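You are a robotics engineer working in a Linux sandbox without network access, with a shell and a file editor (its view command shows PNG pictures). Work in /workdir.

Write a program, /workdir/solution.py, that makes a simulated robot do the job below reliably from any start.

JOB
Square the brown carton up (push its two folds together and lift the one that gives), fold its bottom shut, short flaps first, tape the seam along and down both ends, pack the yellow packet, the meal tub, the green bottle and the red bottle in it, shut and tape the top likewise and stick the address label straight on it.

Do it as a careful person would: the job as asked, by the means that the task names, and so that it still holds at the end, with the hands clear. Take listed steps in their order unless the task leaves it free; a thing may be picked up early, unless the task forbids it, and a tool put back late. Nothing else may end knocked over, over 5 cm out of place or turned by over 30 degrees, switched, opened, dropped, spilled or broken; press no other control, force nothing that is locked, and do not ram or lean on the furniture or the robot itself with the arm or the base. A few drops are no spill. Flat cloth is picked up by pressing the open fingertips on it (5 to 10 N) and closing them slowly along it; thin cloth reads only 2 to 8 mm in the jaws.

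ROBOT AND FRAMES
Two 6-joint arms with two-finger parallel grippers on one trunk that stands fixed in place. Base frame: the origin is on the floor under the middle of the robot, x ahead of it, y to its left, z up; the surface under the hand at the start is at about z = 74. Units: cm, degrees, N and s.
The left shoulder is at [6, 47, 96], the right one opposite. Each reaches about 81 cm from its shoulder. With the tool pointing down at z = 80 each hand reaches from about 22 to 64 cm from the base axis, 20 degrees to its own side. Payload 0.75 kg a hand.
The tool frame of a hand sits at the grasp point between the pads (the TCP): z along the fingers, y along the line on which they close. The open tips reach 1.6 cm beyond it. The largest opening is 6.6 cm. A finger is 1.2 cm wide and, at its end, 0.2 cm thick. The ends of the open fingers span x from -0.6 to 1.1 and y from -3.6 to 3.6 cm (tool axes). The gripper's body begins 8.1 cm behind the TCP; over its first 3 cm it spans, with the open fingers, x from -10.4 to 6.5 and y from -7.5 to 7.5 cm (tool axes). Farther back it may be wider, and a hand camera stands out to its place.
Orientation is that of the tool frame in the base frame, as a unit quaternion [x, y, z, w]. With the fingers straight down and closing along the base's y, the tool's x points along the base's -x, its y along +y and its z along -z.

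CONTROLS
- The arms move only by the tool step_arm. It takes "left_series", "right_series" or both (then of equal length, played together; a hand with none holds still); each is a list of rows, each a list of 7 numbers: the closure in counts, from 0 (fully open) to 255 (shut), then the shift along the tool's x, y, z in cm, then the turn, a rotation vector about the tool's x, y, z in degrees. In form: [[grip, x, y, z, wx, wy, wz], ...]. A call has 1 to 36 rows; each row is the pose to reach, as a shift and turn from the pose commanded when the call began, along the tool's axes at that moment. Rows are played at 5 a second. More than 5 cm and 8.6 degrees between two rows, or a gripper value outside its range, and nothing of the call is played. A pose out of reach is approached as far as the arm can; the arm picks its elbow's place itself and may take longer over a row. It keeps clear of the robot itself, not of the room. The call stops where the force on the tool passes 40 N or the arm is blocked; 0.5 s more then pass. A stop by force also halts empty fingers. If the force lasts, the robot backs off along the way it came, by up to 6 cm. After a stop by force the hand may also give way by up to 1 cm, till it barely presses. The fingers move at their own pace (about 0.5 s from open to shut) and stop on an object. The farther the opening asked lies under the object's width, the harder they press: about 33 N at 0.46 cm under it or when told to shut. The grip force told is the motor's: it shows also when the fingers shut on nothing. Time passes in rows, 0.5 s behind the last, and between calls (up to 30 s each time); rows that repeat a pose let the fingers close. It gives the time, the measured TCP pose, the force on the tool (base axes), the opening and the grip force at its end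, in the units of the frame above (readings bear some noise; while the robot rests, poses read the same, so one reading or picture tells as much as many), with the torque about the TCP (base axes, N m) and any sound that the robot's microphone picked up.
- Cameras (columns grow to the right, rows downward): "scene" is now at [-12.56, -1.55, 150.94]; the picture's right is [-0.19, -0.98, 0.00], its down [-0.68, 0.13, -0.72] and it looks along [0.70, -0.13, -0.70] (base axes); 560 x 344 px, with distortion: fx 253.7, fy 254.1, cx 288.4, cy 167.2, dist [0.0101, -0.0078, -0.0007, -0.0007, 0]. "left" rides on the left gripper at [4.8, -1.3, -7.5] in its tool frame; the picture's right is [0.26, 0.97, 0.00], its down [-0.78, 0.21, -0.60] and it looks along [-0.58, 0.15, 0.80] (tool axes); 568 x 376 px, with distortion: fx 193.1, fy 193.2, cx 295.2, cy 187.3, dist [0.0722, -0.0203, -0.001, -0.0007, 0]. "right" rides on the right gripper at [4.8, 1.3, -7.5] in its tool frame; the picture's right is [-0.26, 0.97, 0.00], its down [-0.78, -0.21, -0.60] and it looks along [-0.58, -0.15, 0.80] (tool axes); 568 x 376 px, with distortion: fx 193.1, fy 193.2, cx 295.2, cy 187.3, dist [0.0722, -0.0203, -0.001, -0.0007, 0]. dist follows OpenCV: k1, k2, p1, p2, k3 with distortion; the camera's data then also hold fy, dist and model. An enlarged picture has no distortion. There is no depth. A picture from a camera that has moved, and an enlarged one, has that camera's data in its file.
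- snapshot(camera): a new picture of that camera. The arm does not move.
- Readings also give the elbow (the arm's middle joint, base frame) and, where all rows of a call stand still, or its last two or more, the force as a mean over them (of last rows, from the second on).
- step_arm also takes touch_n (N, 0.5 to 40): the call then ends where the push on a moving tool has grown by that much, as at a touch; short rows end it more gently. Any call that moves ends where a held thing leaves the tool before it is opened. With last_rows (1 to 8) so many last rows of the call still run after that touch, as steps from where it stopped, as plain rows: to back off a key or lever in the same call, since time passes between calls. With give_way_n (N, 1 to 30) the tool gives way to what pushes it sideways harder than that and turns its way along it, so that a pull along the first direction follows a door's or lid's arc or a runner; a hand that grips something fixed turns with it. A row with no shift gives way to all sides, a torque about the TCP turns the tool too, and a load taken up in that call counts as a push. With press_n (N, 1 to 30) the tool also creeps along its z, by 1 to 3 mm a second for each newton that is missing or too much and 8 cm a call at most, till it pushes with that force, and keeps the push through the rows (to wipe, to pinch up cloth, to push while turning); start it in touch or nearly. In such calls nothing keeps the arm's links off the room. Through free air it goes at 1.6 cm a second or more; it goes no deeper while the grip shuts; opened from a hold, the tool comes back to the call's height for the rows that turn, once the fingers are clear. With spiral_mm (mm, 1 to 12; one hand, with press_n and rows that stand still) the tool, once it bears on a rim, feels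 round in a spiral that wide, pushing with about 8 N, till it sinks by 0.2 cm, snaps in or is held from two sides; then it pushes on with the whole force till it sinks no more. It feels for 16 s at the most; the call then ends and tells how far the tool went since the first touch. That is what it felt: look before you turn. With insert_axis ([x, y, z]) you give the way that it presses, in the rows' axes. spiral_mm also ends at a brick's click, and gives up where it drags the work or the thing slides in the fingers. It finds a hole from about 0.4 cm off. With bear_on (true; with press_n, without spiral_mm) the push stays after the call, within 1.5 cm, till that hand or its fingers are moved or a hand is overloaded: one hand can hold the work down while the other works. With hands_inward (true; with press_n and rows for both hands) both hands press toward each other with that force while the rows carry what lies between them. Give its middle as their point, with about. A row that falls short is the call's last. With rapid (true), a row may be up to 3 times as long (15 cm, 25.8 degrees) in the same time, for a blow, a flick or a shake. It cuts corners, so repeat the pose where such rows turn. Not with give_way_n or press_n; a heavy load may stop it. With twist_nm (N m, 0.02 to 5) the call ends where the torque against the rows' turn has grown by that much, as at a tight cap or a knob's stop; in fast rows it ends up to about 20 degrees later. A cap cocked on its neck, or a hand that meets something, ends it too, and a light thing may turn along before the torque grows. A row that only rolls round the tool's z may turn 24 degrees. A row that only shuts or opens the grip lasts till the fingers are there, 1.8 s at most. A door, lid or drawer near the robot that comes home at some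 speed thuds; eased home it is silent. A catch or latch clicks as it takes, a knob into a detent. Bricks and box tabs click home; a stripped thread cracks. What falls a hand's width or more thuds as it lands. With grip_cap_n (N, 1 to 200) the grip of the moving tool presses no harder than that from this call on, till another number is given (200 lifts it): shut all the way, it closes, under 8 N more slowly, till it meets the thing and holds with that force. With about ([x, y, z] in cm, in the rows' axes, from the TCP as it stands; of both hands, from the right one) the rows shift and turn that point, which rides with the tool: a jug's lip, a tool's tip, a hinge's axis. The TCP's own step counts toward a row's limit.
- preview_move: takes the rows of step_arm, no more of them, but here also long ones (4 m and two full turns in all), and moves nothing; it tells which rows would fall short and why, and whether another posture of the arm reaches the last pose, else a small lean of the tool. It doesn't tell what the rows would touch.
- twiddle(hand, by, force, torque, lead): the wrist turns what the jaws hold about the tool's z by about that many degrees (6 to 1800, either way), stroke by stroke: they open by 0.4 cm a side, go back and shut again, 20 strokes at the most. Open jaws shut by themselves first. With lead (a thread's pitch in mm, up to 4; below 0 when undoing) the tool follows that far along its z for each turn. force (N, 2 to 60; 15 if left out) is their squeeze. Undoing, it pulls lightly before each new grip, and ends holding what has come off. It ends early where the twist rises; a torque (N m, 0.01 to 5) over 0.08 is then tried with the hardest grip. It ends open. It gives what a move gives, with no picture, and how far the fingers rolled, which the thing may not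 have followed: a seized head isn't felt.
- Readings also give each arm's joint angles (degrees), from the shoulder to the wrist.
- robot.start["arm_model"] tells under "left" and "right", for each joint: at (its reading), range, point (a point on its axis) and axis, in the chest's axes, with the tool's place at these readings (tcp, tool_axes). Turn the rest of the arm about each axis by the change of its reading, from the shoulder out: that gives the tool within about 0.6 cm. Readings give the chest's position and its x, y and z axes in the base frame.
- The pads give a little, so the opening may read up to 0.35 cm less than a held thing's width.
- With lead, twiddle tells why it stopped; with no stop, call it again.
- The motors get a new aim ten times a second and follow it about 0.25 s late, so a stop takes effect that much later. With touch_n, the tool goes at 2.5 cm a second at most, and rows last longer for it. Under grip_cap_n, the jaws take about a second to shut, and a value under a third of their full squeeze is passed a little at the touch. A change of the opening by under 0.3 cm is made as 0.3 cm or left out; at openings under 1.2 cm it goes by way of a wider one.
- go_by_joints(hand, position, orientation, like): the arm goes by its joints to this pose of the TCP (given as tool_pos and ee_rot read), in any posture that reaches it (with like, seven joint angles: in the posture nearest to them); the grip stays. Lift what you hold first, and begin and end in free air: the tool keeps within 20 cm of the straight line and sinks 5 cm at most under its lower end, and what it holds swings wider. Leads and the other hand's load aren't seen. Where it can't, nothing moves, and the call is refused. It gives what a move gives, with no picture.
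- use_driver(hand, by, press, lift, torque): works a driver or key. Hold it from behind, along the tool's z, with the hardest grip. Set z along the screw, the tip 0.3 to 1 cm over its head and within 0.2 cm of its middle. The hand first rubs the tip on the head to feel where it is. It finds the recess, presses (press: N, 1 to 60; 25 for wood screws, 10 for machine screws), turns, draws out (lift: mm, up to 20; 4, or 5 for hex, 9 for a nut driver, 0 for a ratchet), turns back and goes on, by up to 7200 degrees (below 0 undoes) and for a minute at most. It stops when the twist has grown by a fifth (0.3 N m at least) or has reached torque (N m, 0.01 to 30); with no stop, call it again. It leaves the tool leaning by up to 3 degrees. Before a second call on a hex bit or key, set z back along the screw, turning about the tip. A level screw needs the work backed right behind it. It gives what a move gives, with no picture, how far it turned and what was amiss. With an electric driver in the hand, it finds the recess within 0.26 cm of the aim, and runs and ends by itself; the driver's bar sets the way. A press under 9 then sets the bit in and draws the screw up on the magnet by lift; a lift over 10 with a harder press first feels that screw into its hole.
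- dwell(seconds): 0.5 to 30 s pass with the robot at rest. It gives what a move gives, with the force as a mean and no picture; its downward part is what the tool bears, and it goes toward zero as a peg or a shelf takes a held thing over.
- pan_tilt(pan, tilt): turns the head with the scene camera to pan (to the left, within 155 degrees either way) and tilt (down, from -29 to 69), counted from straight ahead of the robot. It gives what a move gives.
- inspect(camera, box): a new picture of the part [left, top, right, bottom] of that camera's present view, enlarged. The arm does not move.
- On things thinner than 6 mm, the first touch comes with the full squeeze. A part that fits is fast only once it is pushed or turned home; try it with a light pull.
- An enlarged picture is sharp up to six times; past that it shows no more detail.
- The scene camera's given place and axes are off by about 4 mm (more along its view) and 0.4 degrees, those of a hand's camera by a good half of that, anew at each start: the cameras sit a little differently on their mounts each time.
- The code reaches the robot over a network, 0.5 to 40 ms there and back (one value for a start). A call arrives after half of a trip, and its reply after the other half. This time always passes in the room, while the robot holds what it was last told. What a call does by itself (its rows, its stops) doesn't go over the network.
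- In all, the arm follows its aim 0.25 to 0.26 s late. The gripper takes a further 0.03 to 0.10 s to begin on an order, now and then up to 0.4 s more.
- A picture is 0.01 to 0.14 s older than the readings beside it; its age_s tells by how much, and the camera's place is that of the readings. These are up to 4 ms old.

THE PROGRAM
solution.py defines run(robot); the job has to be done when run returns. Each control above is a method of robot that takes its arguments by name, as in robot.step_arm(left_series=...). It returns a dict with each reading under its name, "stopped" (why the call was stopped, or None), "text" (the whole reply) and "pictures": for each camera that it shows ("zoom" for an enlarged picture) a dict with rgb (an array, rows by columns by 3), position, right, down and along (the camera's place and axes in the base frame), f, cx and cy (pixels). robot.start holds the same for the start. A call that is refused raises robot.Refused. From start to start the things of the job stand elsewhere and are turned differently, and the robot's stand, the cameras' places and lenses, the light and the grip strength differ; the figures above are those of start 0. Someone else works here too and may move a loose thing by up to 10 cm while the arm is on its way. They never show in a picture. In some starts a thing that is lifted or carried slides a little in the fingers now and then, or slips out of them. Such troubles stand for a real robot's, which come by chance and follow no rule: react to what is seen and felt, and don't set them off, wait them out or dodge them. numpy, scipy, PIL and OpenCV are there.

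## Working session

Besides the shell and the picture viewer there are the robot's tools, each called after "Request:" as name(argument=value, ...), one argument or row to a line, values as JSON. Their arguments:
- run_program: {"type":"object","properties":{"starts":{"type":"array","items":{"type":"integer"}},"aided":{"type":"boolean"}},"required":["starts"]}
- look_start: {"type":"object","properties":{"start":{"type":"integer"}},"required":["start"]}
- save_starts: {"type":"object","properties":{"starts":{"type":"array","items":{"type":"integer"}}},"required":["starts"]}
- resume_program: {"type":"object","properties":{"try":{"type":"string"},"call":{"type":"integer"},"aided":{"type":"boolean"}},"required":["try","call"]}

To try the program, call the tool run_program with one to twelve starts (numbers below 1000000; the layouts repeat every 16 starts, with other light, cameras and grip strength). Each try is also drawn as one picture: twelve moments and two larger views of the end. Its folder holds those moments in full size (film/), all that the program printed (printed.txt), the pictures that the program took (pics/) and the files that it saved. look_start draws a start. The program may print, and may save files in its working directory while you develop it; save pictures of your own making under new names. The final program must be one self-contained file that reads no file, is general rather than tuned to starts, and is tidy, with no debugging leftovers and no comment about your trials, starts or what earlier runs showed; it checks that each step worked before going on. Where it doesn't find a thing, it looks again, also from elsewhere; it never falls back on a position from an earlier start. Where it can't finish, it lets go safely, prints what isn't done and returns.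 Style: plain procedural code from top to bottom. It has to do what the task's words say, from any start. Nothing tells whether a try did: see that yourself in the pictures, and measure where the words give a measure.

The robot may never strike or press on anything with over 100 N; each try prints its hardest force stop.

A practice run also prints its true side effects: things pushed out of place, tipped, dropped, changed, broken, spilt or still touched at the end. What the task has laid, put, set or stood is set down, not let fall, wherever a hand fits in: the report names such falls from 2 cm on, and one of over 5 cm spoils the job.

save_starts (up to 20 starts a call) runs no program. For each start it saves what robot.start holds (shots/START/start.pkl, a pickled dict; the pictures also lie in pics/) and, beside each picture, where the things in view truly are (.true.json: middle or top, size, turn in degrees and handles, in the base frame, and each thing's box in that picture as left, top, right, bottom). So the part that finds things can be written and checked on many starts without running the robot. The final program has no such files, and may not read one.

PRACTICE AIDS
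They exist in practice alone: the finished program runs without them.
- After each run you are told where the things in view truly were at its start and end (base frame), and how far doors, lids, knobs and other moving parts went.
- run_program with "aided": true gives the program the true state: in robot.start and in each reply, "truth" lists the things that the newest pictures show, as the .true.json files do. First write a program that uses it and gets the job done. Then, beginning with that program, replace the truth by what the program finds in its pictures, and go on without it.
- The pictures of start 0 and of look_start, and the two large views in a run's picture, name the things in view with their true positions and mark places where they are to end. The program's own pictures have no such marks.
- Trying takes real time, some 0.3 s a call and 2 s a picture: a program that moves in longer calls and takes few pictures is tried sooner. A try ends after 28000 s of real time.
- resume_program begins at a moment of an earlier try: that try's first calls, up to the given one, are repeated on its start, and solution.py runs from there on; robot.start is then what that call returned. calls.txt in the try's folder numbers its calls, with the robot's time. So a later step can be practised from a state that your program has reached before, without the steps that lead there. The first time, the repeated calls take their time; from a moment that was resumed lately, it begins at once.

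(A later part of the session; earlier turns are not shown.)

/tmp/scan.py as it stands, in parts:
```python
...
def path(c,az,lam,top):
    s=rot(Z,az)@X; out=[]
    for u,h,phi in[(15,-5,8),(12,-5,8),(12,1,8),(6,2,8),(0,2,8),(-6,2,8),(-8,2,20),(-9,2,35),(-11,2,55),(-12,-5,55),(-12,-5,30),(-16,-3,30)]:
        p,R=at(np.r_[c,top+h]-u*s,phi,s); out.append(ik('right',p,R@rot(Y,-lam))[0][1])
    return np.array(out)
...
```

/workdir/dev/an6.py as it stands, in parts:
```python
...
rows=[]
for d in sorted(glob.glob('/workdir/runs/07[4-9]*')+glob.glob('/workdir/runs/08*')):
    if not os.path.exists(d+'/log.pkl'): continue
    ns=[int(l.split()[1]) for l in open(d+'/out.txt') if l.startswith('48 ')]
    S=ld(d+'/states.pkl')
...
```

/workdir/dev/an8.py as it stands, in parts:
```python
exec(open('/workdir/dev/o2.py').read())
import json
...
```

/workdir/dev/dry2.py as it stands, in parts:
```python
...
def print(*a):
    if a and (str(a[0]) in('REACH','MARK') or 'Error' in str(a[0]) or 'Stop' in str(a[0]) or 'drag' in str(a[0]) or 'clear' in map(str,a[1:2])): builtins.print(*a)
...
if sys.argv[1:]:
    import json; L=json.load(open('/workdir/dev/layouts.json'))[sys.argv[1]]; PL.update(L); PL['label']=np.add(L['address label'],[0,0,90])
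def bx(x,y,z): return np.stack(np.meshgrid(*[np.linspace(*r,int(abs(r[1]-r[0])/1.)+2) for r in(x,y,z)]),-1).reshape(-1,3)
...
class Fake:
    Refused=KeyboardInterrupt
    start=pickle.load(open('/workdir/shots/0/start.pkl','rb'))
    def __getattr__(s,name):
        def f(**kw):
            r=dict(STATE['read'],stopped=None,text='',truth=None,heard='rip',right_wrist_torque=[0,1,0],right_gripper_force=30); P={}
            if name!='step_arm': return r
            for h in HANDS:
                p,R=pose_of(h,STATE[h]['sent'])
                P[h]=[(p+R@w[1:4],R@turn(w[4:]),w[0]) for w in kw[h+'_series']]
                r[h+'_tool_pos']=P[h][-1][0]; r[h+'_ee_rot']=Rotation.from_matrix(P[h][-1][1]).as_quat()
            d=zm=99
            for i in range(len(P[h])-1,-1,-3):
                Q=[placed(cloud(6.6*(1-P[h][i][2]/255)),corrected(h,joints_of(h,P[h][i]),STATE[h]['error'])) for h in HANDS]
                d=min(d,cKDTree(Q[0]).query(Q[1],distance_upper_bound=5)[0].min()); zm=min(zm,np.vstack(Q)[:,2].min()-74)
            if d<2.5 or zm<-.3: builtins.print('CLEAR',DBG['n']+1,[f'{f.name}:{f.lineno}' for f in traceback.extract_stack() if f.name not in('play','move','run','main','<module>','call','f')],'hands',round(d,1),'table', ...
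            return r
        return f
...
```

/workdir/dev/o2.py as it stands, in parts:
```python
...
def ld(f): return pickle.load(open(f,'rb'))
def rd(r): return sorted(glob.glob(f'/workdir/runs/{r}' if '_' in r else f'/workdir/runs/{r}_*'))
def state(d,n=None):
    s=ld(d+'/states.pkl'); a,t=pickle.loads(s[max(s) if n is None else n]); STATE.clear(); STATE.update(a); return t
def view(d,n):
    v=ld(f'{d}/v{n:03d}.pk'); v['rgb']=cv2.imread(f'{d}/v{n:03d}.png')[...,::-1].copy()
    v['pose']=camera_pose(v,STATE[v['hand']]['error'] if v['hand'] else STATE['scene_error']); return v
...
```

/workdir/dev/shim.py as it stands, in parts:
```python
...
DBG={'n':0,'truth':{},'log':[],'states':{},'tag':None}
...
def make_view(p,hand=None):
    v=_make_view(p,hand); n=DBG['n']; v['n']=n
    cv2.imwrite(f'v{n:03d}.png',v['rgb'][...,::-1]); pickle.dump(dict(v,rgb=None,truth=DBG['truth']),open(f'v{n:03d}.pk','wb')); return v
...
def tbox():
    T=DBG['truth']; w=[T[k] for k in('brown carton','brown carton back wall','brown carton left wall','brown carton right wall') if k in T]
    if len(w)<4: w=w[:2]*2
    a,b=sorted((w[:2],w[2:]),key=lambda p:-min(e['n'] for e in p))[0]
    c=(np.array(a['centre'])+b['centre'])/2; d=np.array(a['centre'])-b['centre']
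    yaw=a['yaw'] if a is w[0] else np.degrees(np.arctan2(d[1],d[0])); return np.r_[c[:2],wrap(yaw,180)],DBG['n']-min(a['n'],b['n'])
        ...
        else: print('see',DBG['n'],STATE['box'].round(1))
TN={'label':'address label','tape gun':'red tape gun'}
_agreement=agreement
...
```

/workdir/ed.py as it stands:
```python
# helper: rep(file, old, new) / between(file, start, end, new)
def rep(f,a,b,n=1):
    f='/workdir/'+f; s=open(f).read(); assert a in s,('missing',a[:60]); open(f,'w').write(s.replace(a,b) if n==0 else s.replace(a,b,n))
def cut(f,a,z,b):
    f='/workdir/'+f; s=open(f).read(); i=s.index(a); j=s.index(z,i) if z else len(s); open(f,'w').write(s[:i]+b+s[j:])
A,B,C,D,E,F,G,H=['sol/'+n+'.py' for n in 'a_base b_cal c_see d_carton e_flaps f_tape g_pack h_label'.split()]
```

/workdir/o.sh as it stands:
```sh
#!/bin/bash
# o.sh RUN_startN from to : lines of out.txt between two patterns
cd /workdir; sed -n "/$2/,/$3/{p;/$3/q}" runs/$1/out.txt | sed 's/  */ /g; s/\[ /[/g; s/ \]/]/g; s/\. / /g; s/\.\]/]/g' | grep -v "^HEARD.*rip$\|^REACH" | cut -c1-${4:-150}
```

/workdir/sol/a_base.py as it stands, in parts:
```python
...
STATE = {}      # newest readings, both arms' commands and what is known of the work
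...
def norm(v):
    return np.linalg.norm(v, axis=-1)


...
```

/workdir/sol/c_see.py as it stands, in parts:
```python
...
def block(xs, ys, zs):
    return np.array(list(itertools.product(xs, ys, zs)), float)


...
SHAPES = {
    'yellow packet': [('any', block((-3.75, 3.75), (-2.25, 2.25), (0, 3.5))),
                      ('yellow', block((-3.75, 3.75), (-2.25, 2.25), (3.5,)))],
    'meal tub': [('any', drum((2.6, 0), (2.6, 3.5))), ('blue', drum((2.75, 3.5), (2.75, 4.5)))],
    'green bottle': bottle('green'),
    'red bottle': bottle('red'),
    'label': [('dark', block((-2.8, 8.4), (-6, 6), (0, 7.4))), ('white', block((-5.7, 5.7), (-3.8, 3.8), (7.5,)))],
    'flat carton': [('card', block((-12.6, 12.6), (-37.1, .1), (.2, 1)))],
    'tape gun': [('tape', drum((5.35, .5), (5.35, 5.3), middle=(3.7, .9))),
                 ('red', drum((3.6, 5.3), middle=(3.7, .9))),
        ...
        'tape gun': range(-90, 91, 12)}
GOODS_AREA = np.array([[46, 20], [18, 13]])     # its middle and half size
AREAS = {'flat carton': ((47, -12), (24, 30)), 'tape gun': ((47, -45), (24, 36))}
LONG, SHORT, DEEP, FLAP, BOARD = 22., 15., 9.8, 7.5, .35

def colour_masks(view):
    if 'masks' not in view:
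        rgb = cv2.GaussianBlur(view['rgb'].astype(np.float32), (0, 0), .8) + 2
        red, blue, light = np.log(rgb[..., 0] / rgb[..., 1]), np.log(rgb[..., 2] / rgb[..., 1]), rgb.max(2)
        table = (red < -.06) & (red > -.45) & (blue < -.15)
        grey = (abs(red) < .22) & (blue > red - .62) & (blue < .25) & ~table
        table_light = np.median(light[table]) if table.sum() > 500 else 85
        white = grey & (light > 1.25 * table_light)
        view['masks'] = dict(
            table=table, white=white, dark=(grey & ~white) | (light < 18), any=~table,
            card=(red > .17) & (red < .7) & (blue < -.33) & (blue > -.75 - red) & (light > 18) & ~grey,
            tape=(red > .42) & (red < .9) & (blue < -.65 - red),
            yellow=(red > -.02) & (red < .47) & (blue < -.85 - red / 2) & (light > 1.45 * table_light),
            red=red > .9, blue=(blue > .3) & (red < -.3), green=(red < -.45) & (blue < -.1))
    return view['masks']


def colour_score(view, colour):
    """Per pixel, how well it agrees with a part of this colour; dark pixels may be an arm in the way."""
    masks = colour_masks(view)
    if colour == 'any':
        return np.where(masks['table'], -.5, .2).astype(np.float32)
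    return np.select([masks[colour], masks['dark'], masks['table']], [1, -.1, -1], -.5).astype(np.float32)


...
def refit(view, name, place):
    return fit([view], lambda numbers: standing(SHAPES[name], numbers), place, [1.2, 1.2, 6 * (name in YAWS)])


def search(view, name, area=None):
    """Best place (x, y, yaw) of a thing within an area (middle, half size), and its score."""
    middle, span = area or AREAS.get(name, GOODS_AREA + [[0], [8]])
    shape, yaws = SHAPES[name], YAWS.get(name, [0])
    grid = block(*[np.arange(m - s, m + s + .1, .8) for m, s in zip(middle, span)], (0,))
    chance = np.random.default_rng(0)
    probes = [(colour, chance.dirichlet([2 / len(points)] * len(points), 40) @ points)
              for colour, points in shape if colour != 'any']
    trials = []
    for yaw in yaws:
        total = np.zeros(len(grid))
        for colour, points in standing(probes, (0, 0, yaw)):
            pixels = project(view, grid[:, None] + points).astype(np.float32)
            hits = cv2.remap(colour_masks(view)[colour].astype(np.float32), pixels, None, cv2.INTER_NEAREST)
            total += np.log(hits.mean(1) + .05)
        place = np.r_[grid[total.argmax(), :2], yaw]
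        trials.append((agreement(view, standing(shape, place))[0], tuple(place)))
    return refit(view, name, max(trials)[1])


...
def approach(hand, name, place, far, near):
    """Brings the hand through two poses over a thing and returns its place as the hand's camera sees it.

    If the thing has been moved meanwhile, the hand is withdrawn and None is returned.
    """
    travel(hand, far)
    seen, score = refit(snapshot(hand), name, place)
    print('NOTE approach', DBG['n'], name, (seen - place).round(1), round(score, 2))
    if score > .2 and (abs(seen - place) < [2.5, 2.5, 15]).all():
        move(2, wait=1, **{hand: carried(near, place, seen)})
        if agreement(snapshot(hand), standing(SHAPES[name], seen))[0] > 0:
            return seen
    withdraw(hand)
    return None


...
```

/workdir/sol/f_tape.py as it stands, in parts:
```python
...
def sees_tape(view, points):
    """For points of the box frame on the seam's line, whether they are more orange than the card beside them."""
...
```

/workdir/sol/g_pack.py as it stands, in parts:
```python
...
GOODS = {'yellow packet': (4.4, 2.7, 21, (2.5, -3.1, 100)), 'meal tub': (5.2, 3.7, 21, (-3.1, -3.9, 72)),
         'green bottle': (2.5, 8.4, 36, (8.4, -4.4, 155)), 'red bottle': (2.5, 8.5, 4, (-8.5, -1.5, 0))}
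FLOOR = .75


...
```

```bash
cd /workdir && sed -n 1,75p sol/b_cal.py; ls shots/100 shots/100/pics
```

```text
# ---------------------------------------------------------------- cameras and calibration

PAN, TILT = -15, 48
SURVEY = {
    'left': [[18, -12, 123, 41, 43, -128], [23, 3, 108, 63, 68, -97], [17, 21, 115, 89, 95, -16],
             [15, 38, 95, 81, 104, -20], [32, 42, 51, 56, 65, 117], [60, 45, 46, -7, 74, 55],
             [64, 37, 63, -24, 92, 10], [66, 37, 71, -76, 70, -52], [69, 26, 91, -71, 49, -124]],
    'right': [[49, 39, 48, 17, 88, 72], [64, 47, 49, -32, 82, 100], [67, 40, 61, -29, 88, 49],
              [66, 44, 57, -60, 106, -72], [66, 32, 89, -81, 80, -102], [27, 20, 65, 16, 91, -95],
              [20, 5, 111, 35, 51, -93], [16, -6, 124, 81, 52, 3], [26, 7, 114, 88, 39, 78]]}
# Usual sizes of the errors: per arm its joint zeros, shoulder and camera mount; then the head camera.
ERROR_SIZES = np.array(([1.2, .5, .5, 3, 3, 3] + [.7] * 3 + [.15] * 6) * 2 + [.5] * 3 + [.35] * 3)


def camera_pose(view, error):
    if view['hand']:
        position, axes = corrected(view['hand'], view['joints'], error)
        return position + axes @ (view['mount'][0] + error[9:12]), axes @ turn(error[12:]) @ view['mount'][1]
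    return view['mount'][0] + error[:3], turn(error[3:]) @ view['mount'][1]


def make_view(picture, hand=None):
    """A picture with its lens and its camera's corrected pose."""
    mount = np.array(picture['position']), np.c_[picture['right'], picture['down'], picture['along']]
    lens = np.array([[picture['f'], 0, picture['cx'] - .5],
                     [0, picture.get('fy', picture['f']), picture['cy'] - .5], [0, 0, 1]])
    view = dict(rgb=np.asarray(picture['rgb'], np.uint8), hand=hand, mount=mount, lens=lens,
                dist=np.array(picture.get('dist', np.zeros(5)), float))
    if hand:
        tool = read_pose(hand)
        view.update(joints=joints_of(hand, tool), mount=(tool[1].T @ (mount[0] - tool[0]), tool[1].T @ mount[1]))
    view['pose'] = camera_pose(view, STATE[hand]['error'] if hand else STATE['scene_error'])
    return view


def snapshot(camera):
    view = make_view(call('snapshot', camera=camera)['pictures'][camera], camera if camera in HANDS else None)
    if camera == 'scene':
        STATE['head'] = dict(view, rgb=None, size=view['rgb'].shape[1::-1], pose=view['mount'])
    return view


def zoom(point, half_width):
    """Enlarged head picture of what lies within half_width cm of the point."""
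    head = STATE['head']
    size = np.array(head['size'])
    depth = (np.asarray(point) - head['pose'][0]) @ head['pose'][1][:, 2]
    half = min(half_width * head['lens'][0, 0] / depth / size[0], .5) * size
    middle = np.clip(project(head, point), half, size - half)
    box = [int(v) for v in np.r_[middle - half, middle + half]]
    return make_view(call('inspect', camera='scene', box=box)['pictures']['zoom'])


def project(view, points):
    d = (np.asarray(points, float) - view['pose'][0]) @ view['pose'][1]
    xy = d[..., :2] / np.maximum(d[..., 2:], .5)
    r2 = np.minimum((xy * xy).sum(-1, keepdims=True), 3.5)
    xy = xy * (1 + view['dist'][0] * r2 + view['dist'][1] * r2 * r2)
    skew = view['dist'][[3, 2]]
    xy = xy + 2 * xy * (xy @ skew)[..., None] + r2 * skew
    return xy * np.diag(view['lens'])[:2] + view['lens'][:2, 2]


def sight_lines(view, pixels):
    """Unit directions through pixels, in the camera's own axes."""
    xy = cv2.undistortPoints(np.array(pixels, float).reshape(-1, 1, 2), view['lens'], view['dist'])[:, 0]
    return unit(np.c_[xy, np.ones(len(xy))])


def common_features(views):
    """Spots that two views share: both views' numbers and both sight lines."""
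    found = []
    for view in views:
        grey = 255 * (cv2.cvtColor(view['rgb'], cv2.COLOR_RGB2GRAY) / 255) ** .6
        spots, looks = cv2.SIFT_create(1200, contrastThreshold=.015).detectAndCompute(grey.astype(np.uint8), None)
shots/100:
pics
start.pkl

shots/100/pics:
000_left.json
000_left.png
000_left.true.json
000_right.json
000_right.png
000_right.true.json
000_scene.json
000_scene.png
000_scene.true.json
```

```bash
cd /workdir && head -c 400 shots/100/pics/000_left.true.json | tr -d ' \n'; echo; cat > dev/an9.py <<'P'
exec(open('/workdir/dev/o2.py').read())
import json,os,collections
loose={'meal tub':lambda r,b,l:(b>.1)&(b-r>.3)&(l>35),'green bottle':lambda r,b,l:(r<-.42)&(b<0)&(l>20),'red bottle':lambda r,b,l:(r>.75)&(b>-.5)&(l>35),'yellow packet':lambda r,b,l:(b<-.7)&(r<.45)&(l>110),'brown carton back wall':lambda r,b,l:(r>.05)&(b<-.2)&(l>50),'address label':lambda r,b,l:(l>np.percentile(l,70))}
S=collections.defaultdict(list)
for f in glob.glob('/workdir/shots/*/pics/*.true.json'):
    J=json.load(open(f)); J=J['things'] if isinstance(J,dict) else J
    rgb=cv2.GaussianBlur(cv2.imread(f.replace('.true.json','.png'))[...,::-1].astype('f4'),(0,0),.8)+2
    F=np.dstack([np.log(rgb[...,0]/rgb[...,1]),np.log(rgb[...,2]/rgb[...,1]),rgb.max(2)])
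    tb=np.median(F[(F[...,0]<0)&(F[...,0]>-.5)&(F[...,1]<-.12)&(F[...,2]>40)],0); cam='head' if 'scene' in f else 'hand'
    S['table',cam].append(np.r_[tb[:2],0,0,tb[2]/100])
    for e in J:
        if e['name'] in loose and e.get('box'):
            l,t,r,b=[int(max(x,0)) for x in e['box']]; w=F[t:b,l:r].reshape(-1,3)
            if len(w)<50: continue
            m=loose[e['name']](*w.T)
            if m.mean()>.12: a=np.median(w[m],0); S[e['name'],cam].append(np.r_[a[:2],a[:2]-tb[:2]+[-.19,-.32],a[2]/tb[2]])
for k in sorted(S):
    M=np.array(S[k]); print(k[0][:9],k[1],len(M),' | '.join('%.2f %.2f %.2f'%tuple(np.percentile(M[:,i],[2,50,98])) for i in range(5)).replace('0.','.'))
P
python3 dev/an9.py
```

```text
{"time_s":0.0,"things":[{"name":"yellowpacket","centre":[43.1,27.9,75.7],"size":[7.5,4.5,3.5],"yaw":136.0,"tilt":0,"foot_top_z":[74.0,77.5],"box":[310,129,352,168]},{"name":"browncartoninside","top":[45.2,-6.8,81.8],"size":[20.8,13.8],"yaw":-84.0},{"name":"mealtub","centre":[57.8,28.0,76.2],"size":[5.5,5.5,4.5],"yaw":-150.0,"tilt":0,"foot_top_z
address l hand 106 -.04 .02 .09 | -.12 -.05 .00 | -.07 .03 .08 | -.13 -.06 .02 | 1.40 2.29 2.71
address l head 56 -.04 .03 .08 | -.13 -.07 -.00 | -.04 .04 .08 | -.08 -.02 .04 | 2.04 2.42 2.82
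brown car hand 110 .21 .31 .39 | -.63 -.52 -.41 | .22 .31 .35 | -.60 -.52 -.47 | 1.34 1.68 1.91
brown car head 56 .16 .31 .37 | -.60 -.52 -.40 | .22 .32 .35 | -.51 -.48 -.45 | 1.53 1.76 1.93
green bot hand 99 -.80 -.68 -.55 | -.85 -.63 -.45 | -.77 -.68 -.52 | -.78 -.63 -.51 | .42 .83 .99
green bot head 56 -.61 -.56 -.50 | -.73 -.58 -.43 | -.63 -.55 -.50 | -.59 -.54 -.48 | .74 .86 .97
meal tub hand 83 -.63 -.46 -.15 | .29 .51 .63 | -.57 -.43 -.16 | .23 .51 .63 | 1.00 1.42 1.69
meal tub head 56 -.59 -.47 -.39 | .43 .50 .59 | -.53 -.46 -.40 | .46 .55 .61 | 1.11 1.37 1.55
red bottl hand 86 .99 1.21 1.35 | -.44 -.33 -.19 | .97 1.21 1.37 | -.42 -.34 -.27 | .70 1.39 1.68
red bottl head 56 .95 1.03 1.15 | -.37 -.31 -.19 | .93 1.04 1.18 | -.32 -.26 -.22 | 1.08 1.41 1.73
table hand 112 -.29 -.19 -.11 | -.43 -.32 -.21 | .00 .00 .00 | .00 .00 .00 | .82 1.04 1.39
table head 56 -.27 -.20 -.10 | -.46 -.36 -.24 | .00 .00 .00 | .00 .00 .00 | .75 .94 1.21
yellow pa hand 76 .10 .17 .31 | -1.44 -1.29 -1.02 | .09 .18 .24 | -1.42 -1.31 -.97 | 1.29 2.07 2.38
yellow pa head 56 .08 .19 .29 | -1.32 -1.18 -1.02 | .13 .20 .26 | -1.27 -1.15 -1.03 | 1.67 2.12 2.44
```

```bash
cd /workdir && python3 - <<'P'
exec(open('ed.py').read())
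cut(C,"def colour_masks","def colour_score",'''def colour_masks(view):
    """Pixels of each colour, judged against the green table, which takes out the camera's cast."""
    if 'masks' not in view:
        rgb = cv2.GaussianBlur(view['rgb'].astype(np.float32), (0, 0), .8) + 2
        red, blue, light = np.log(rgb[..., 0] / rgb[..., 1]), np.log(rgb[..., 2] / rgb[..., 1]), rgb.max(2)
        table, table_light = (red < -.04) & (red > -.42) & (blue < -.15) & (light > 30), 85
        if table.sum() > 500:
            red -= np.clip(np.median(red[table]) + .19, -.12, .12)
            blue -= np.clip(np.median(blue[table]) + .34, -.12, .12)
            table_light = np.median(light[table])
        table = (red < -.07) & (red > -.42) & (blue < -.17)
        grey = (abs(red) < .22) & (blue > red - .62) & (blue < .18) & ~table
        white = grey & (light > 1.25 * table_light)
        view['masks'] = dict(
            table=table, white=white, dark=(grey & ~white) | (light < 18), any=~table,
            card=(red > .17) & (red < .7) & (blue < -.33) & (blue > -.75 - red) & (light > 18) & ~grey,
            tape=(red > .42) & (red < .9) & (blue < -.65 - red),
            yellow=(red > -.02) & (red < .47) & (blue < -.78 - .7 * red) & (light > 1.15 * table_light),
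            red=(red > .9) | (red > .7) & (blue > -.55), green=(red < -.42) & (blue < -.1),
            blue=(blue > .15) & (blue > red + .28) & (light > 25))
    return view['masks']


''')
rep(C,"AREAS.get(name, GOODS_AREA + [[0], [8]])","AREAS.get(name, ((47, 16), (23, 18)))")
rep(C,"GOODS_AREA = np.array([[46, 20], [18, 13]])     # its middle and half size\n","")
rep(G,"FLOOR = .75\n","GOODS_AREA = np.array([[46, 20], [18, 12]])     # its middle and half size\nFLOOR = .75\n")
P
cat > dev/an10.py <<'P'
exec(open('/workdir/dev/o2.py').read())
import json,os,collections
from multiprocessing import Pool
TN={'label':'address label','tape gun':'red tape gun'}
def shot(s):
    st=ld(s+'/start.pkl'); STATE.update(read=st,scene_error=np.zeros(6)); v=make_view(st['pictures']['scene']); T={e['name']:e for e in json.load(open(s+'/pics/000_scene.true.json'))['things']}; o=[]
    for n in list(GOODS)+['label']:
        if TN.get(n,n) in T: p,sc=search(v,n); o.append(('head '+n,s[-3:],norm(p[:2]-T[TN.get(n,n)]['centre'][:2]),sc))
    return o
def rn(d):
    o=[]; c=collections.Counter()
    for l in open(d+'/out.txt'):
        if l.startswith(('NOTE approach','hover')):
            w=l.replace('NOTE ','').split('[')[0].split(); n=int(w[1]); name=' '.join(w[2:]); c[name]+=1
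            if c[name]>1: continue
            t=state(d,n)[TN.get(name,name)]; v=view(d,n); p0=np.r_[t['centre'][:2],t['yaw']+90*(name=='label')]; p,sc=refit(v,name,p0); o.append(('hand '+name,d[-11:],norm((p-p0)[:2]),sc))
            k=n-1
            while not os.path.exists(f'{d}/v{k:03d}.pk'): k-=1
            p,sc=refit(view(d,k),name,p0); o.append(('zoom '+name,d[-11:],norm((p-p0)[:2]),sc))
    return o
with Pool(4) as P: R=sum(P.map(shot,glob.glob('/workdir/shots/*'))+P.map(rn,glob.glob('/workdir/runs/07[46]*')+glob.glob('/workdir/runs/08*')),[])
for k in sorted({r[0] for r in R}):
    r=[x for x in R if x[0]==k]; print(k,len(r),'score min/med %.2f %.2f'%(min(x[3] for x in r),np.median([x[3] for x in r])),[(x[1],round(x[2])) for x in r if x[2]>2.5 or x[3]<.25 and 'head' not in k][:6])
P
python3 dev/an10.py
```

```text
hand green bottle 10 score min/med 0.59 0.84 []
hand label 7 score min/med 0.76 0.79 []
hand meal tub 12 score min/med 0.75 0.81 []
hand red bottle 10 score min/med 0.71 0.73 []
hand tape gun 32 score min/med 0.50 0.62 []
hand yellow packet 15 score min/med 0.00 0.80 [('081_start19', 0), ('081_start30', 0)]
head green bottle 56 score min/med -0.02 0.17 []
head label 56 score min/med 0.26 0.69 [('102', 20), ('106', 21), ('137', 27), ('/11', 23), ('/13', 29), ('109', 29)]
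head meal tub 56 score min/med 0.50 0.66 []
head red bottle 56 score min/med 0.28 0.39 []
head yellow packet 56 score min/med 0.28 0.55 []
zoom green bottle 10 score min/med 0.59 0.62 []
zoom label 7 score min/med 0.84 0.87 []
zoom meal tub 12 score min/med 0.65 0.72 []
zoom red bottle 10 score min/med 0.67 0.69 []
zoom tape gun 32 score min/med 0.57 0.64 []
zoom yellow packet 15 score min/med 0.00 0.64 [('081_start19', 0), ('081_start30', 0)]
```

```bash
cd /workdir && python3 - <<'P'
exec(open('ed.py').read())
rep(C,"AREAS = {'flat carton': ((47, -12), (24, 30)), ","AREAS = {'flat carton': ((47, -12), (24, 30)), 'label': ((53, 20), (16, 11)), ")
P
grep "NOTE tint" runs/082_start29/out.txt | cut -c11- | sed 's/  */ /g' | paste - - -; python3 dev/an4.py 082_start29 | sed 's/  */ /g'; echo; ./o.sh 082_start29 "(-13.5, 1.7, 18, -1, -9) 4[34]" "laid" 135 | grep -v "NOTE slip\|^see\|^HEARD" | sed 's/ phi.*inh/ inh/; s/ t [0-9]* box[^F]*/ /'; python3 - <<'P'
exec(open('/workdir/dev/o2.py').read())
ims=[]; d=rd('082_start29')[0]
for l in [l for l in open(d+'/out.txt') if 'NOTE tint' in l][::3]:
    n=int(l.split()[2]); state(d,n); v=view(d,n); ims.append(np.clip(v['rgb'][20:330,155:405,::-1]*1.5,0,255).astype('u1'))
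cv2.imwrite('pics/m.png',np.hstack(ims))
P
```

```text
218 [17 17 17 17 17 18 17 17 17 4 1]	218 [20 20 6]	220 [7 7 7]
461 [16 16 16 16 17 17 17 17 17 1 1]	461 [0 1 3]	463 [10 10 10]
518 [16 16 16 16 17 17 17 17 17 4 1]	518 [0 1 3]	520 [10 10 9]
574 [16 16 16 16 17 17 17 17 17 17 18]	574 [18 18 5]	576 [9 9 9]

082_start29 186 v [-3. 2. 11.] [-0.1 -4.5]r [ 0. -0.5]rr [1.9 1.8] [1.3 1.8]srr [0. 1.7]rr [-0.3 1.7]r [-0.7 -2.3]r [-0.2 -2.4] 
082_start29 429 v [ 1. 3. 13.] [ 0.5 -4.7]r [ 0.7 -0.7]rr [1.7 1.8] [1. 1.8]srr [-0.7 1.7]r [-0.2 1.7]rr [ 0.1 -2.5] [ 0.3 -2.7] 
082_start29 486 v [-1. 6. 12.] [ 0.9 -4.6]r [ 1.2 -0.5]r [1.9 1.8] [1.7 1.8] [0.1 1.7]sr [-0.2 1.7]rr [-0.5 -2.3] [-0. -2.1] 
082_start29 542 v [ 0. 5. 12.] [ 0.6 -4.3]r [ 0.8 -0.3]r [1.2 1.8] [0.3 1.7]rrr [-0.8 1.6]r [-0.2 1.7]rr [-0.1 -2.5] [-0. -2.6]r 
(-13.5, 1.7, 18, -1, -9) 440 rol [-15.7 -1.2 -0.3] inh [0.9 0.2 -0.6] F [6 6 -8] T 0.2 g 2.18 
(-14, -1.6, 54, 0, -2) 441 rol [-14.4 -0.2 -2] inh [1.1 -0 -0.6] F [1 1 2] T 0.41 g 2.21 
(-12.5, -1.6, 54, 5.5, -1) 443 rol [-10.3 -0 0.9] inh [1.6 -1.2 -0.5] F [-5 -4 -4] T 0.82 g 2.48 
(-12.5, -1.6, 54, 7, -1) 445 rol [-9.7 -0.1 1.4] inh [1.7 -1.4 -0.6] F [-6 -6 -1] T 0.9 g 2.58 
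(-12.5, -3.7, 54, 8.6, -2) 446 rol [-9.3 -0.1 -0.3] inh [1.8 -1.7 -0.6] F [-6 -3 1] T 0.95 g 2.65 
(-12.5, -3.7, 38, 6, -1) 447 rol [-8.5 -0.2 -1.3] inh [1.7 -1.7 -0.6] F [-3 -1 -12] T 0.47 g 2.65 snap
laid 455 rol [25 -28 -9] inh [1.4 0.2 0.1] F [-1 0 7] T -0.07 g 2.18 
```

View /workdir/pics/m.png

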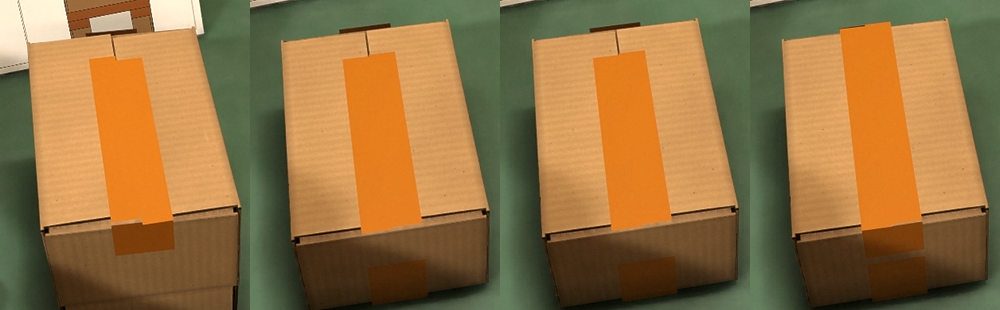

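```bash
cd /workdir && python3 dev/an4.py 082_start2[258] 082_start30 | sed 's/  */ /g; s/\[ /[/g; s/082_start//'; echo; python3 - <<'P'
exec(open('/workdir/dev/o2.py').read())
for d in rd('082'):
    n=int([l for l in open(d+'/out.txt') if 'MARK gun' in l][0].split()[2]); state(d,n); o=[STATE['read']['right_gripper_force']]
    for l in [l for l in open(d+'/out.txt') if 'NOTE tint' in l][::3]:
        n=int(l.split()[2]); state(d,n); v=view(d,n); pr=print; print=lambda *a:0; DBG={'n':0}
        t=sees_tape(v,block((-11.35,),(0,),-np.arange(1,8,.1))); print=pr; o.append(round(1+t.argmin()/10,1))
    print(d[-2:],*o)
P
```

```text
22 186 v [0. 3. 9.] [0. -4.]r [-0.3 -0.1]rr [0.3 1.9] [-0.2 1.7]rrr [-0.1 1.7]r [-0.1 1.6]r [-0.2 -1.4]r [-0.2 -1.5] 
22 431 v [-2. 3. 8.] [0. -4.]r [0.3 0.1]rr [0.8 1.7]r [0. 1.6]rrr [-0.1 1.7]r [-0.1 1.6]rr [-0.3 -0.5]r [-0.4 -2.2]r 
25 186 v [-2. 3. 7.] [0.2 -4.3]r [0.2 -0.3]rr [1.1 1.8]r [-0.2 1.7]rrr [-0.1 1.7]r [0. 1.6]rr [-0.2 -1.5]r [-0.3 -1.5] 
28 183 v [-2. 2. 7.] [0. -4.2]r [-0.3 -0.4]rr [0.7 1.7]r [-0. 1.7]rrr [0.1 1.7]r [0.2 1.6]rr [-0.3 -1.3]r [-0.4 -1.3] 
30 186 v [0. 3. 7.] [-0. -4.2]r [-0.4 -0.4]rr [0.5 1.8] [0.1 1.7]rrr [0.1 1.7]rr [-0.1 1.6]r [-0.2 -1.2]r [-0.4 -1.5]r 
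30 447 v [-1. 3. 7.] [0. -4.3]r [0.4 -0.5]rr [0.7 1.8] [-0.2 1.7]rrr [0. 1.7]r [-0. 1.6]r [-0.1 -2. ]r [-0.2 -2.2] 
22 30.3 5.6 1.0
25 32.7 5.7
28 33.1 5.6
29 21.3 3.7 1.0 1.0 1.0
30 32.8 5.4 1.0
```

```bash
cd /workdir && cat sol/f_tape.py && wc sol/*.py && cat ed.py && cat s.sh t.sh
```

```text
# ---------------------------------------------------------------- the tape gun

GUN_GRIP = np.array([-4.1, -1.7, 2.1])      # in the frame of the lying gun, from the table
GUN_LOAD = (6, DOWN.T @ [6, 1.5, .5])
GUN_ON_NOSE = (4.2, (0, 0, 0))
GUN_ROLLER = np.array([14.2, -5.05, 2.9])
ROLLER_IN_HAND = DOWN.T @ (GUN_ROLLER - GUN_GRIP)
GUN_PLAY = np.array([0, 0, 0, 0, 0, .045])  # how the gun turns in a grip of 30 N, in degrees per N cm
GUN_NOSE = np.array([14.2, -6.25, 0])
GUN_ASIDE = np.array([48, -69, -8])
ROLLER_END, ROLLER_TOP = 12.5, 1.7          # the roller's middle in the box frame, on an end and on top


def gun_grip(place):
    return placed(GUN_GRIP, on_table(place)), turn(place[2] * Z) @ DOWN


def grip_gun():
    """Grips the lying gun by its handle and returns where it lies."""
    for _ in range(5):
        place = find('tape gun')
        pose = gun_grip(place)
        place = approach('right', 'tape gun', place, raised(pose, 11) + (OPEN,), raised(pose, 5) + (5.5,))
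        if place is None:
            continue
        settle('right')
        move(1, right=gun_grip(place))
        settle('right')
        grip(right=0)
        if 1.8 < gap('right') < 2.45:
            STATE.setdefault('gun home', place)
            return place
        grip(right=OPEN)
        withdraw('right')
    require(False, 'the tape gun could not be gripped')


def release_gun():
    grip(right=5.5)
    move(2, right=raised(goal('right'), 8))
    withdraw('right')


def slide_gun(place=GUN_ASIDE):
    """Slides the lying gun over the table to the place."""
    grip_gun()
    move(1, right=raised(goal('right'), .8))
    move(2, 4, right=raised(gun_grip(place), .8))
    move(1, right=gun_grip(place))
    release_gun()


def gun_raising(place):
    """Poses that roll the gun upright with its nose on the table; lifted flat it would sag in the fingers."""
    nose, axes = placed(GUN_NOSE, on_table(place)), on_table(place)[1]
    return [shifted(swung(swung(gun_grip(place), nose, 10 * k * axes[:, 0]), nose, 2.5 * k * axes[:, 1]),
                    [0, 1.7 * k, .3]) for k in range(10)]


def gun_in_hand():
    """Pose of the gun in the tool frame, after it has slid along the fingers, turned and sunk between them."""
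    slide, angle, sunk = STATE['slip']
    axes = turn(angle * Y) @ DOWN.T
    return slide * Z - axes @ (GUN_GRIP - sunk * X), axes


def on_gun(points):
    return placed(placed(points, gun_in_hand()), where('right'))


def roller_at(along, height, tilt, side=0.):
    """Pose with the roller at this point of the box frame and the handle tilted towards the robot."""
    axes = box_frame()[1] @ turn((90 - tilt) * Y) @ turn(90 * X) @ gun_in_hand()[1].T
    return placed([along, side, height], box_frame()) - axes @ placed(GUN_ROLLER, gun_in_hand()), axes


def lay_gun(place):
    """Lays the upright gun down on its side at the place."""
    way = gun_raising(place)[::-1]
    move(2.5, 5, wait=1, right=[roller_at(2, 0, 35, -16), raised(way[0], 3)])
    correct('right', point=ROLLER_IN_HAND)
    move(.6, right=way[0])
    relax('right')
    STATE['right']['load'] = GUN_ON_NOSE
    move(3, 5, right=way)
    STATE['right']['load'] = NO_LOAD
    move(wait=1, right=gun_grip(place))
    gs('laid')
    release_gun()


def see_slip():
    """Updates how the gun sits in the fingers, from where the middles of its handle and its tape are seen."""
    view = zoom(on_gun([2, 0, 2.9]), 26)
    around = np.radians(np.arange(0, 360, 10))
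    roll = np.c_[3.7 + 5.3 * np.cos(around), .9 + 5.3 * np.sin(around), 0 * around]
    roll = roll[np.argsort(norm(on_gun(roll) - view['pose'][0]))[:14]]
    across = np.arange(-5, 5.01, .1)
    terms, offsets = [[.3, 0], [0, .05]], [0, 0]
    for colour, width, rows in (('red', 3.3, np.linspace([-14.5, -1.7, 0], [-6, -1.7, 0], 16)),
                                ('tape', 4.6, np.r_[roll, np.linspace([10, -5.4, 0], [14.2, -6.2, 0], 6)])):
        pixels = project(view, on_gun(rows[:, None] + np.outer(2.9 - across, Z))).astype(np.float32)
        hits = cv2.remap(colour_masks(view)[colour].astype(np.float32), pixels, None, cv2.INTER_LINEAR)
        for row, hit in zip(rows, hits):
            if abs(hit.sum() / 10 - width) < .6 and np.ptp(across[hit > .5]) < width + .6:
                terms.append([1, np.radians(row[0] - GUN_GRIP[0])])
                offsets.append(hit @ across / hit.sum())
    STATE['slip'][:2] += np.linalg.lstsq(terms, offsets, rcond=None)[0]
    print('NOTE slip', DBG['n'], STATE['slip'], len(terms))


def raise_gun():
    """Brings the gun upright beside the carton; if it has all but slid out of the fingers, it is gripped anew."""
    for _ in range(4):
        place = grip_gun()
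        STATE['slip'] = np.zeros(3)
        STATE['right']['load'] = GUN_ON_NOSE
        move(3, 5, right=gun_raising(place))
        STATE['right']['load'] = GUN_LOAD
        move(2, 5, wait=1, right=[shifted(goal('right'), [0, 3, 4]), roller_at(16, -3, 11, -14)])
        if gap('right') < 1:
            STATE['right']['load'] = NO_LOAD
            withdraw('right')
            continue
        see_slip()
        if abs(STATE['slip'][0]) < 2.4 and abs(STATE['slip'][1]) < 15:
            return
        lay_gun(GUN_ASIDE)
    require(False, 'the tape gun does not stay in the fingers')


def roller_place():
    origin, axes = box_frame()
    return axes.T @ (on_gun(GUN_ROLLER) - origin)


def aim_roller():
    """Keeps the roller on the seam in the moves to come."""
    STATE['right']['trim'] -= .6 * roller_place()[1] * box_frame()[1][:, 1]
    see_slip()


def roll_tape(*way, step=.6):
    """Runs the roller through points (along, height, tilt, force along, force upward) of the box frame."""
    poses, seam = [], box_frame()[1][:, 0]
    play_in_grip = GUN_PLAY * (30 / max(STATE['read']['right_gripper_force'], 19)) ** 1.5
    for along, height, tilt, level, upward in way:
        q = joints_of('right', roller_at(along, height, tilt))
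        axes, points, pose = arm_chain('right', q)
        torque = np.cross(axes, placed(ROLLER_IN_HAND, pose) - points) @ (level * seam + upward * Z)
        poses.append(pose_of('right', q + (COMPLIANCE + play_in_grip) * torque))
    push('left', (1 - .6 * level) * seam - 14 * Z)
    require(move(step, 3, right=poses), 'the tape gun got stuck')
    gs(way[-1])
    require(gap('right') > 1, 'the tape gun slipped out of the fingers')


def tape_far_end(depth):
    """Starts the tape this far down the far end and brings the roller up over the edge."""
    STATE['heard'] = ''
    for press in 5, 6, 6.5:
        for _ in range(2):
            move(2, wait=1, right=roller_at(ROLLER_END + 2, -depth, 11))
            correct('right', point=ROLLER_IN_HAND)
            see_slip()
        roll_tape((ROLLER_END, -depth, 11, 0, 0), (ROLLER_END, -depth, 11, -press, 0))
        see_slip()
        roll_tape((ROLLER_END, -2, 11, -press - .5, 2), (ROLLER_END, .5, 11, -press - 1, 2), step=.4)
        if 'rip' in STATE['heard']:
            break
    require('rip' in STATE['heard'], 'the tape did not stick')
    for height in 3, 4, 5:
        roll_tape((ROLLER_END, height, 11, -4, 2), (10.5, height, 11, -2, 0), step=.4)
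        if box_frame()[1][:, 1] @ STATE['read']['right_wrist_torque'] > 0:
            break


def tape_top():
    """Rolls the tape along the seam; on the way the left hand makes room."""
    roll_tape((10, ROLLER_TOP, 11, -1, -10), (3, ROLLER_TOP, 11, -1, -10))
    require(roller_place()[2] > .5, 'the tape gun is caught at the far edge')
    STATE['slip'][2] = max(roller_place()[2] - 2.1, 0)
    relax('left')
    beside = on_box([-1.5, 5.5, .6], lean(-10, 45, y=X))
    move(2, left=[raised(goal('left'), 3), raised(beside, 3)])
    move(1, left=beside)
    for along, tilt in (-3, 12), (-9, 14):
        aim_roller()
        roll_tape((along, ROLLER_TOP, tilt, -1, -10), step=1)
    roll_tape((-13.5, ROLLER_TOP, 18, -1, -9))


def tape_near_end(depth):
    """Rolls the tape this far down the near end and tips the gun until its blade cuts."""
    roll_tape((-14, 0, 50, 0, 0), (-14, -1.6, 54, 0, -2), step=1.5)
    for press in 5.5, 7:
        aim_roller()
        roll_tape((-ROLLER_END, -1.6, 54, press, -1))
    roll_tape((-ROLLER_END, -depth, 54, 8.6, -2), step=.4)
    STATE['heard'] = ''
    for tipped in 38, 31, 24:
        roll_tape((-ROLLER_END, -depth, tipped, 6, -1), step=1)
        if 'snap' in STATE['heard']:
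            break
    relax('right')
    move(1.5, 4, right=[roller_at(-15, -4.5, 35), roller_at(-14, -2, 35, -14)])
    relax('left')
    move(2, left=raised(where('left'), 6))
    withdraw('left')


def sees_tape(view, points):
    """For points of the box frame on the seam's line, whether they are more orange than the card beside them."""
    rgb = cv2.GaussianBlur(view['rgb'].astype(np.float32), (0, 0), 1.5) + 2
    pixels = project(view, placed(points + block((0,), (0, -5.5, 5.5), (0,))[:, None], box_frame()))
    tints = cv2.remap(np.log(rgb) @ np.float32([3, -2, -1]), pixels.astype(np.float32), None, cv2.INTER_LINEAR)
    print('NOTE tint', DBG['n'], (10 * (tints[0] - tints[1:].min(0))).round().astype(int))
    return tints[0] - tints[1:].min(0) > .3


def is_taped():
    """Looks for the tape along the seam and down the near end, and with the right hand down the far end."""
    view = zoom(placed([-3, 0, -2], box_frame()), 24)
    top = sees_tape(view, block(range(-10, 11, 2), (0,), (.6,)))
    near = sees_tape(view, block((-LONG / 2 - BOARD,), (0,), (-1.5, -2.5, -3.5)))
    travel('right', on_box([20, -16, 3.5], frame([0, 1, -.35], x=Z)) + (OPEN,))
    far = sees_tape(snapshot('right'), block((LONG / 2 + BOARD,), (0,), (-1.5, -2.5, -3.5)))
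    withdraw('right')
    return top.mean() > .8 and near.all() and far.all()


def seal():
    """Folds the upper flaps shut and tapes them; after its last use the gun goes back where it was found."""
    shut_flaps()
    mark('shut')
    for attempt in range(3):
        if attempt:
            travel('left', left_flap(88, 3) + (OPEN,))
            hold_flaps_down()
        raise_gun()
        mark('gun')
        tape_far_end(3.3)
        tape_top()
        tape_near_end(3.7)
        lay_gun(STATE['gun home'] if STATE['taped'] else GUN_ASIDE)
        see_box([90] * 4)
        mark('taped')
        if is_taped():
            STATE['taped'] += 1
            return
    require(False, 'the tape does not cover the seam')


  338  1739 13040 sol/a_base.py
  144   938  7517 sol/b_cal.py
  237  1508 11331 sol/c_see.py
  158   888  6867 sol/d_carton.py
  123   574  4701 sol/e_flaps.py
  253  1264 10408 sol/f_tape.py
  261  1378 10997 sol/g_pack.py
   87   474  3795 sol/h_label.py
   37   159  1568 sol/z_run.py
 1638  8922 70224 total
# helper: rep(file, old, new) / between(file, start, end, new)
def rep(f,a,b,n=1):
    f='/workdir/'+f; s=open(f).read(); assert a in s,('missing',a[:60]); open(f,'w').write(s.replace(a,b) if n==0 else s.replace(a,b,n))
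def cut(f,a,z,b):
    f='/workdir/'+f; s=open(f).read(); i=s.index(a); j=s.index(z,i) if z else len(s); open(f,'w').write(s[:i]+b+s[j:])
A,B,C,D,E,F,G,H=['sol/'+n+'.py' for n in 'a_base b_cal c_see d_carton e_flaps f_tape g_pack h_label'.split()]
#!/bin/bash
# s.sh [RUN] : compact summary of all starts of a run
cd /workdir; r=${1:-$(ls runs | tail -1 | cut -c1-3)}
for d in runs/${r}_*; do echo "== $(basename $d): $(grep MARK $d/out.txt | awk '{printf "%s:%s ",$2,$3}')"; grep -E "^(STOP|Error|Stopped|While|SHORT|LABEL)|thud" $d/out.txt | cut -c1-170 | head -${2:-8}; done
#!/bin/bash
cd /workdir; for d in runs/$1*; do echo $(basename $d) $(grep -E "^\(-12.5, -(1.6|3.7), 54|^\(12.5, (-3.3|0.5)" $d/out.txt | sed -E 's/.* T ([-0-9.]+) g ([0-9.]+)(.*)/\1\3;/' | tr -d '\n ,' | sed 's/rip/r/g; s/snap/s/g') $(grep "NOTE tint" $d/out.txt | cut -d'[' -f2 | tr -d ']' | awk '{m=99; for(i=1;i<=NF;i++) if($i<m)m=$i; printf m" "}'); done
```

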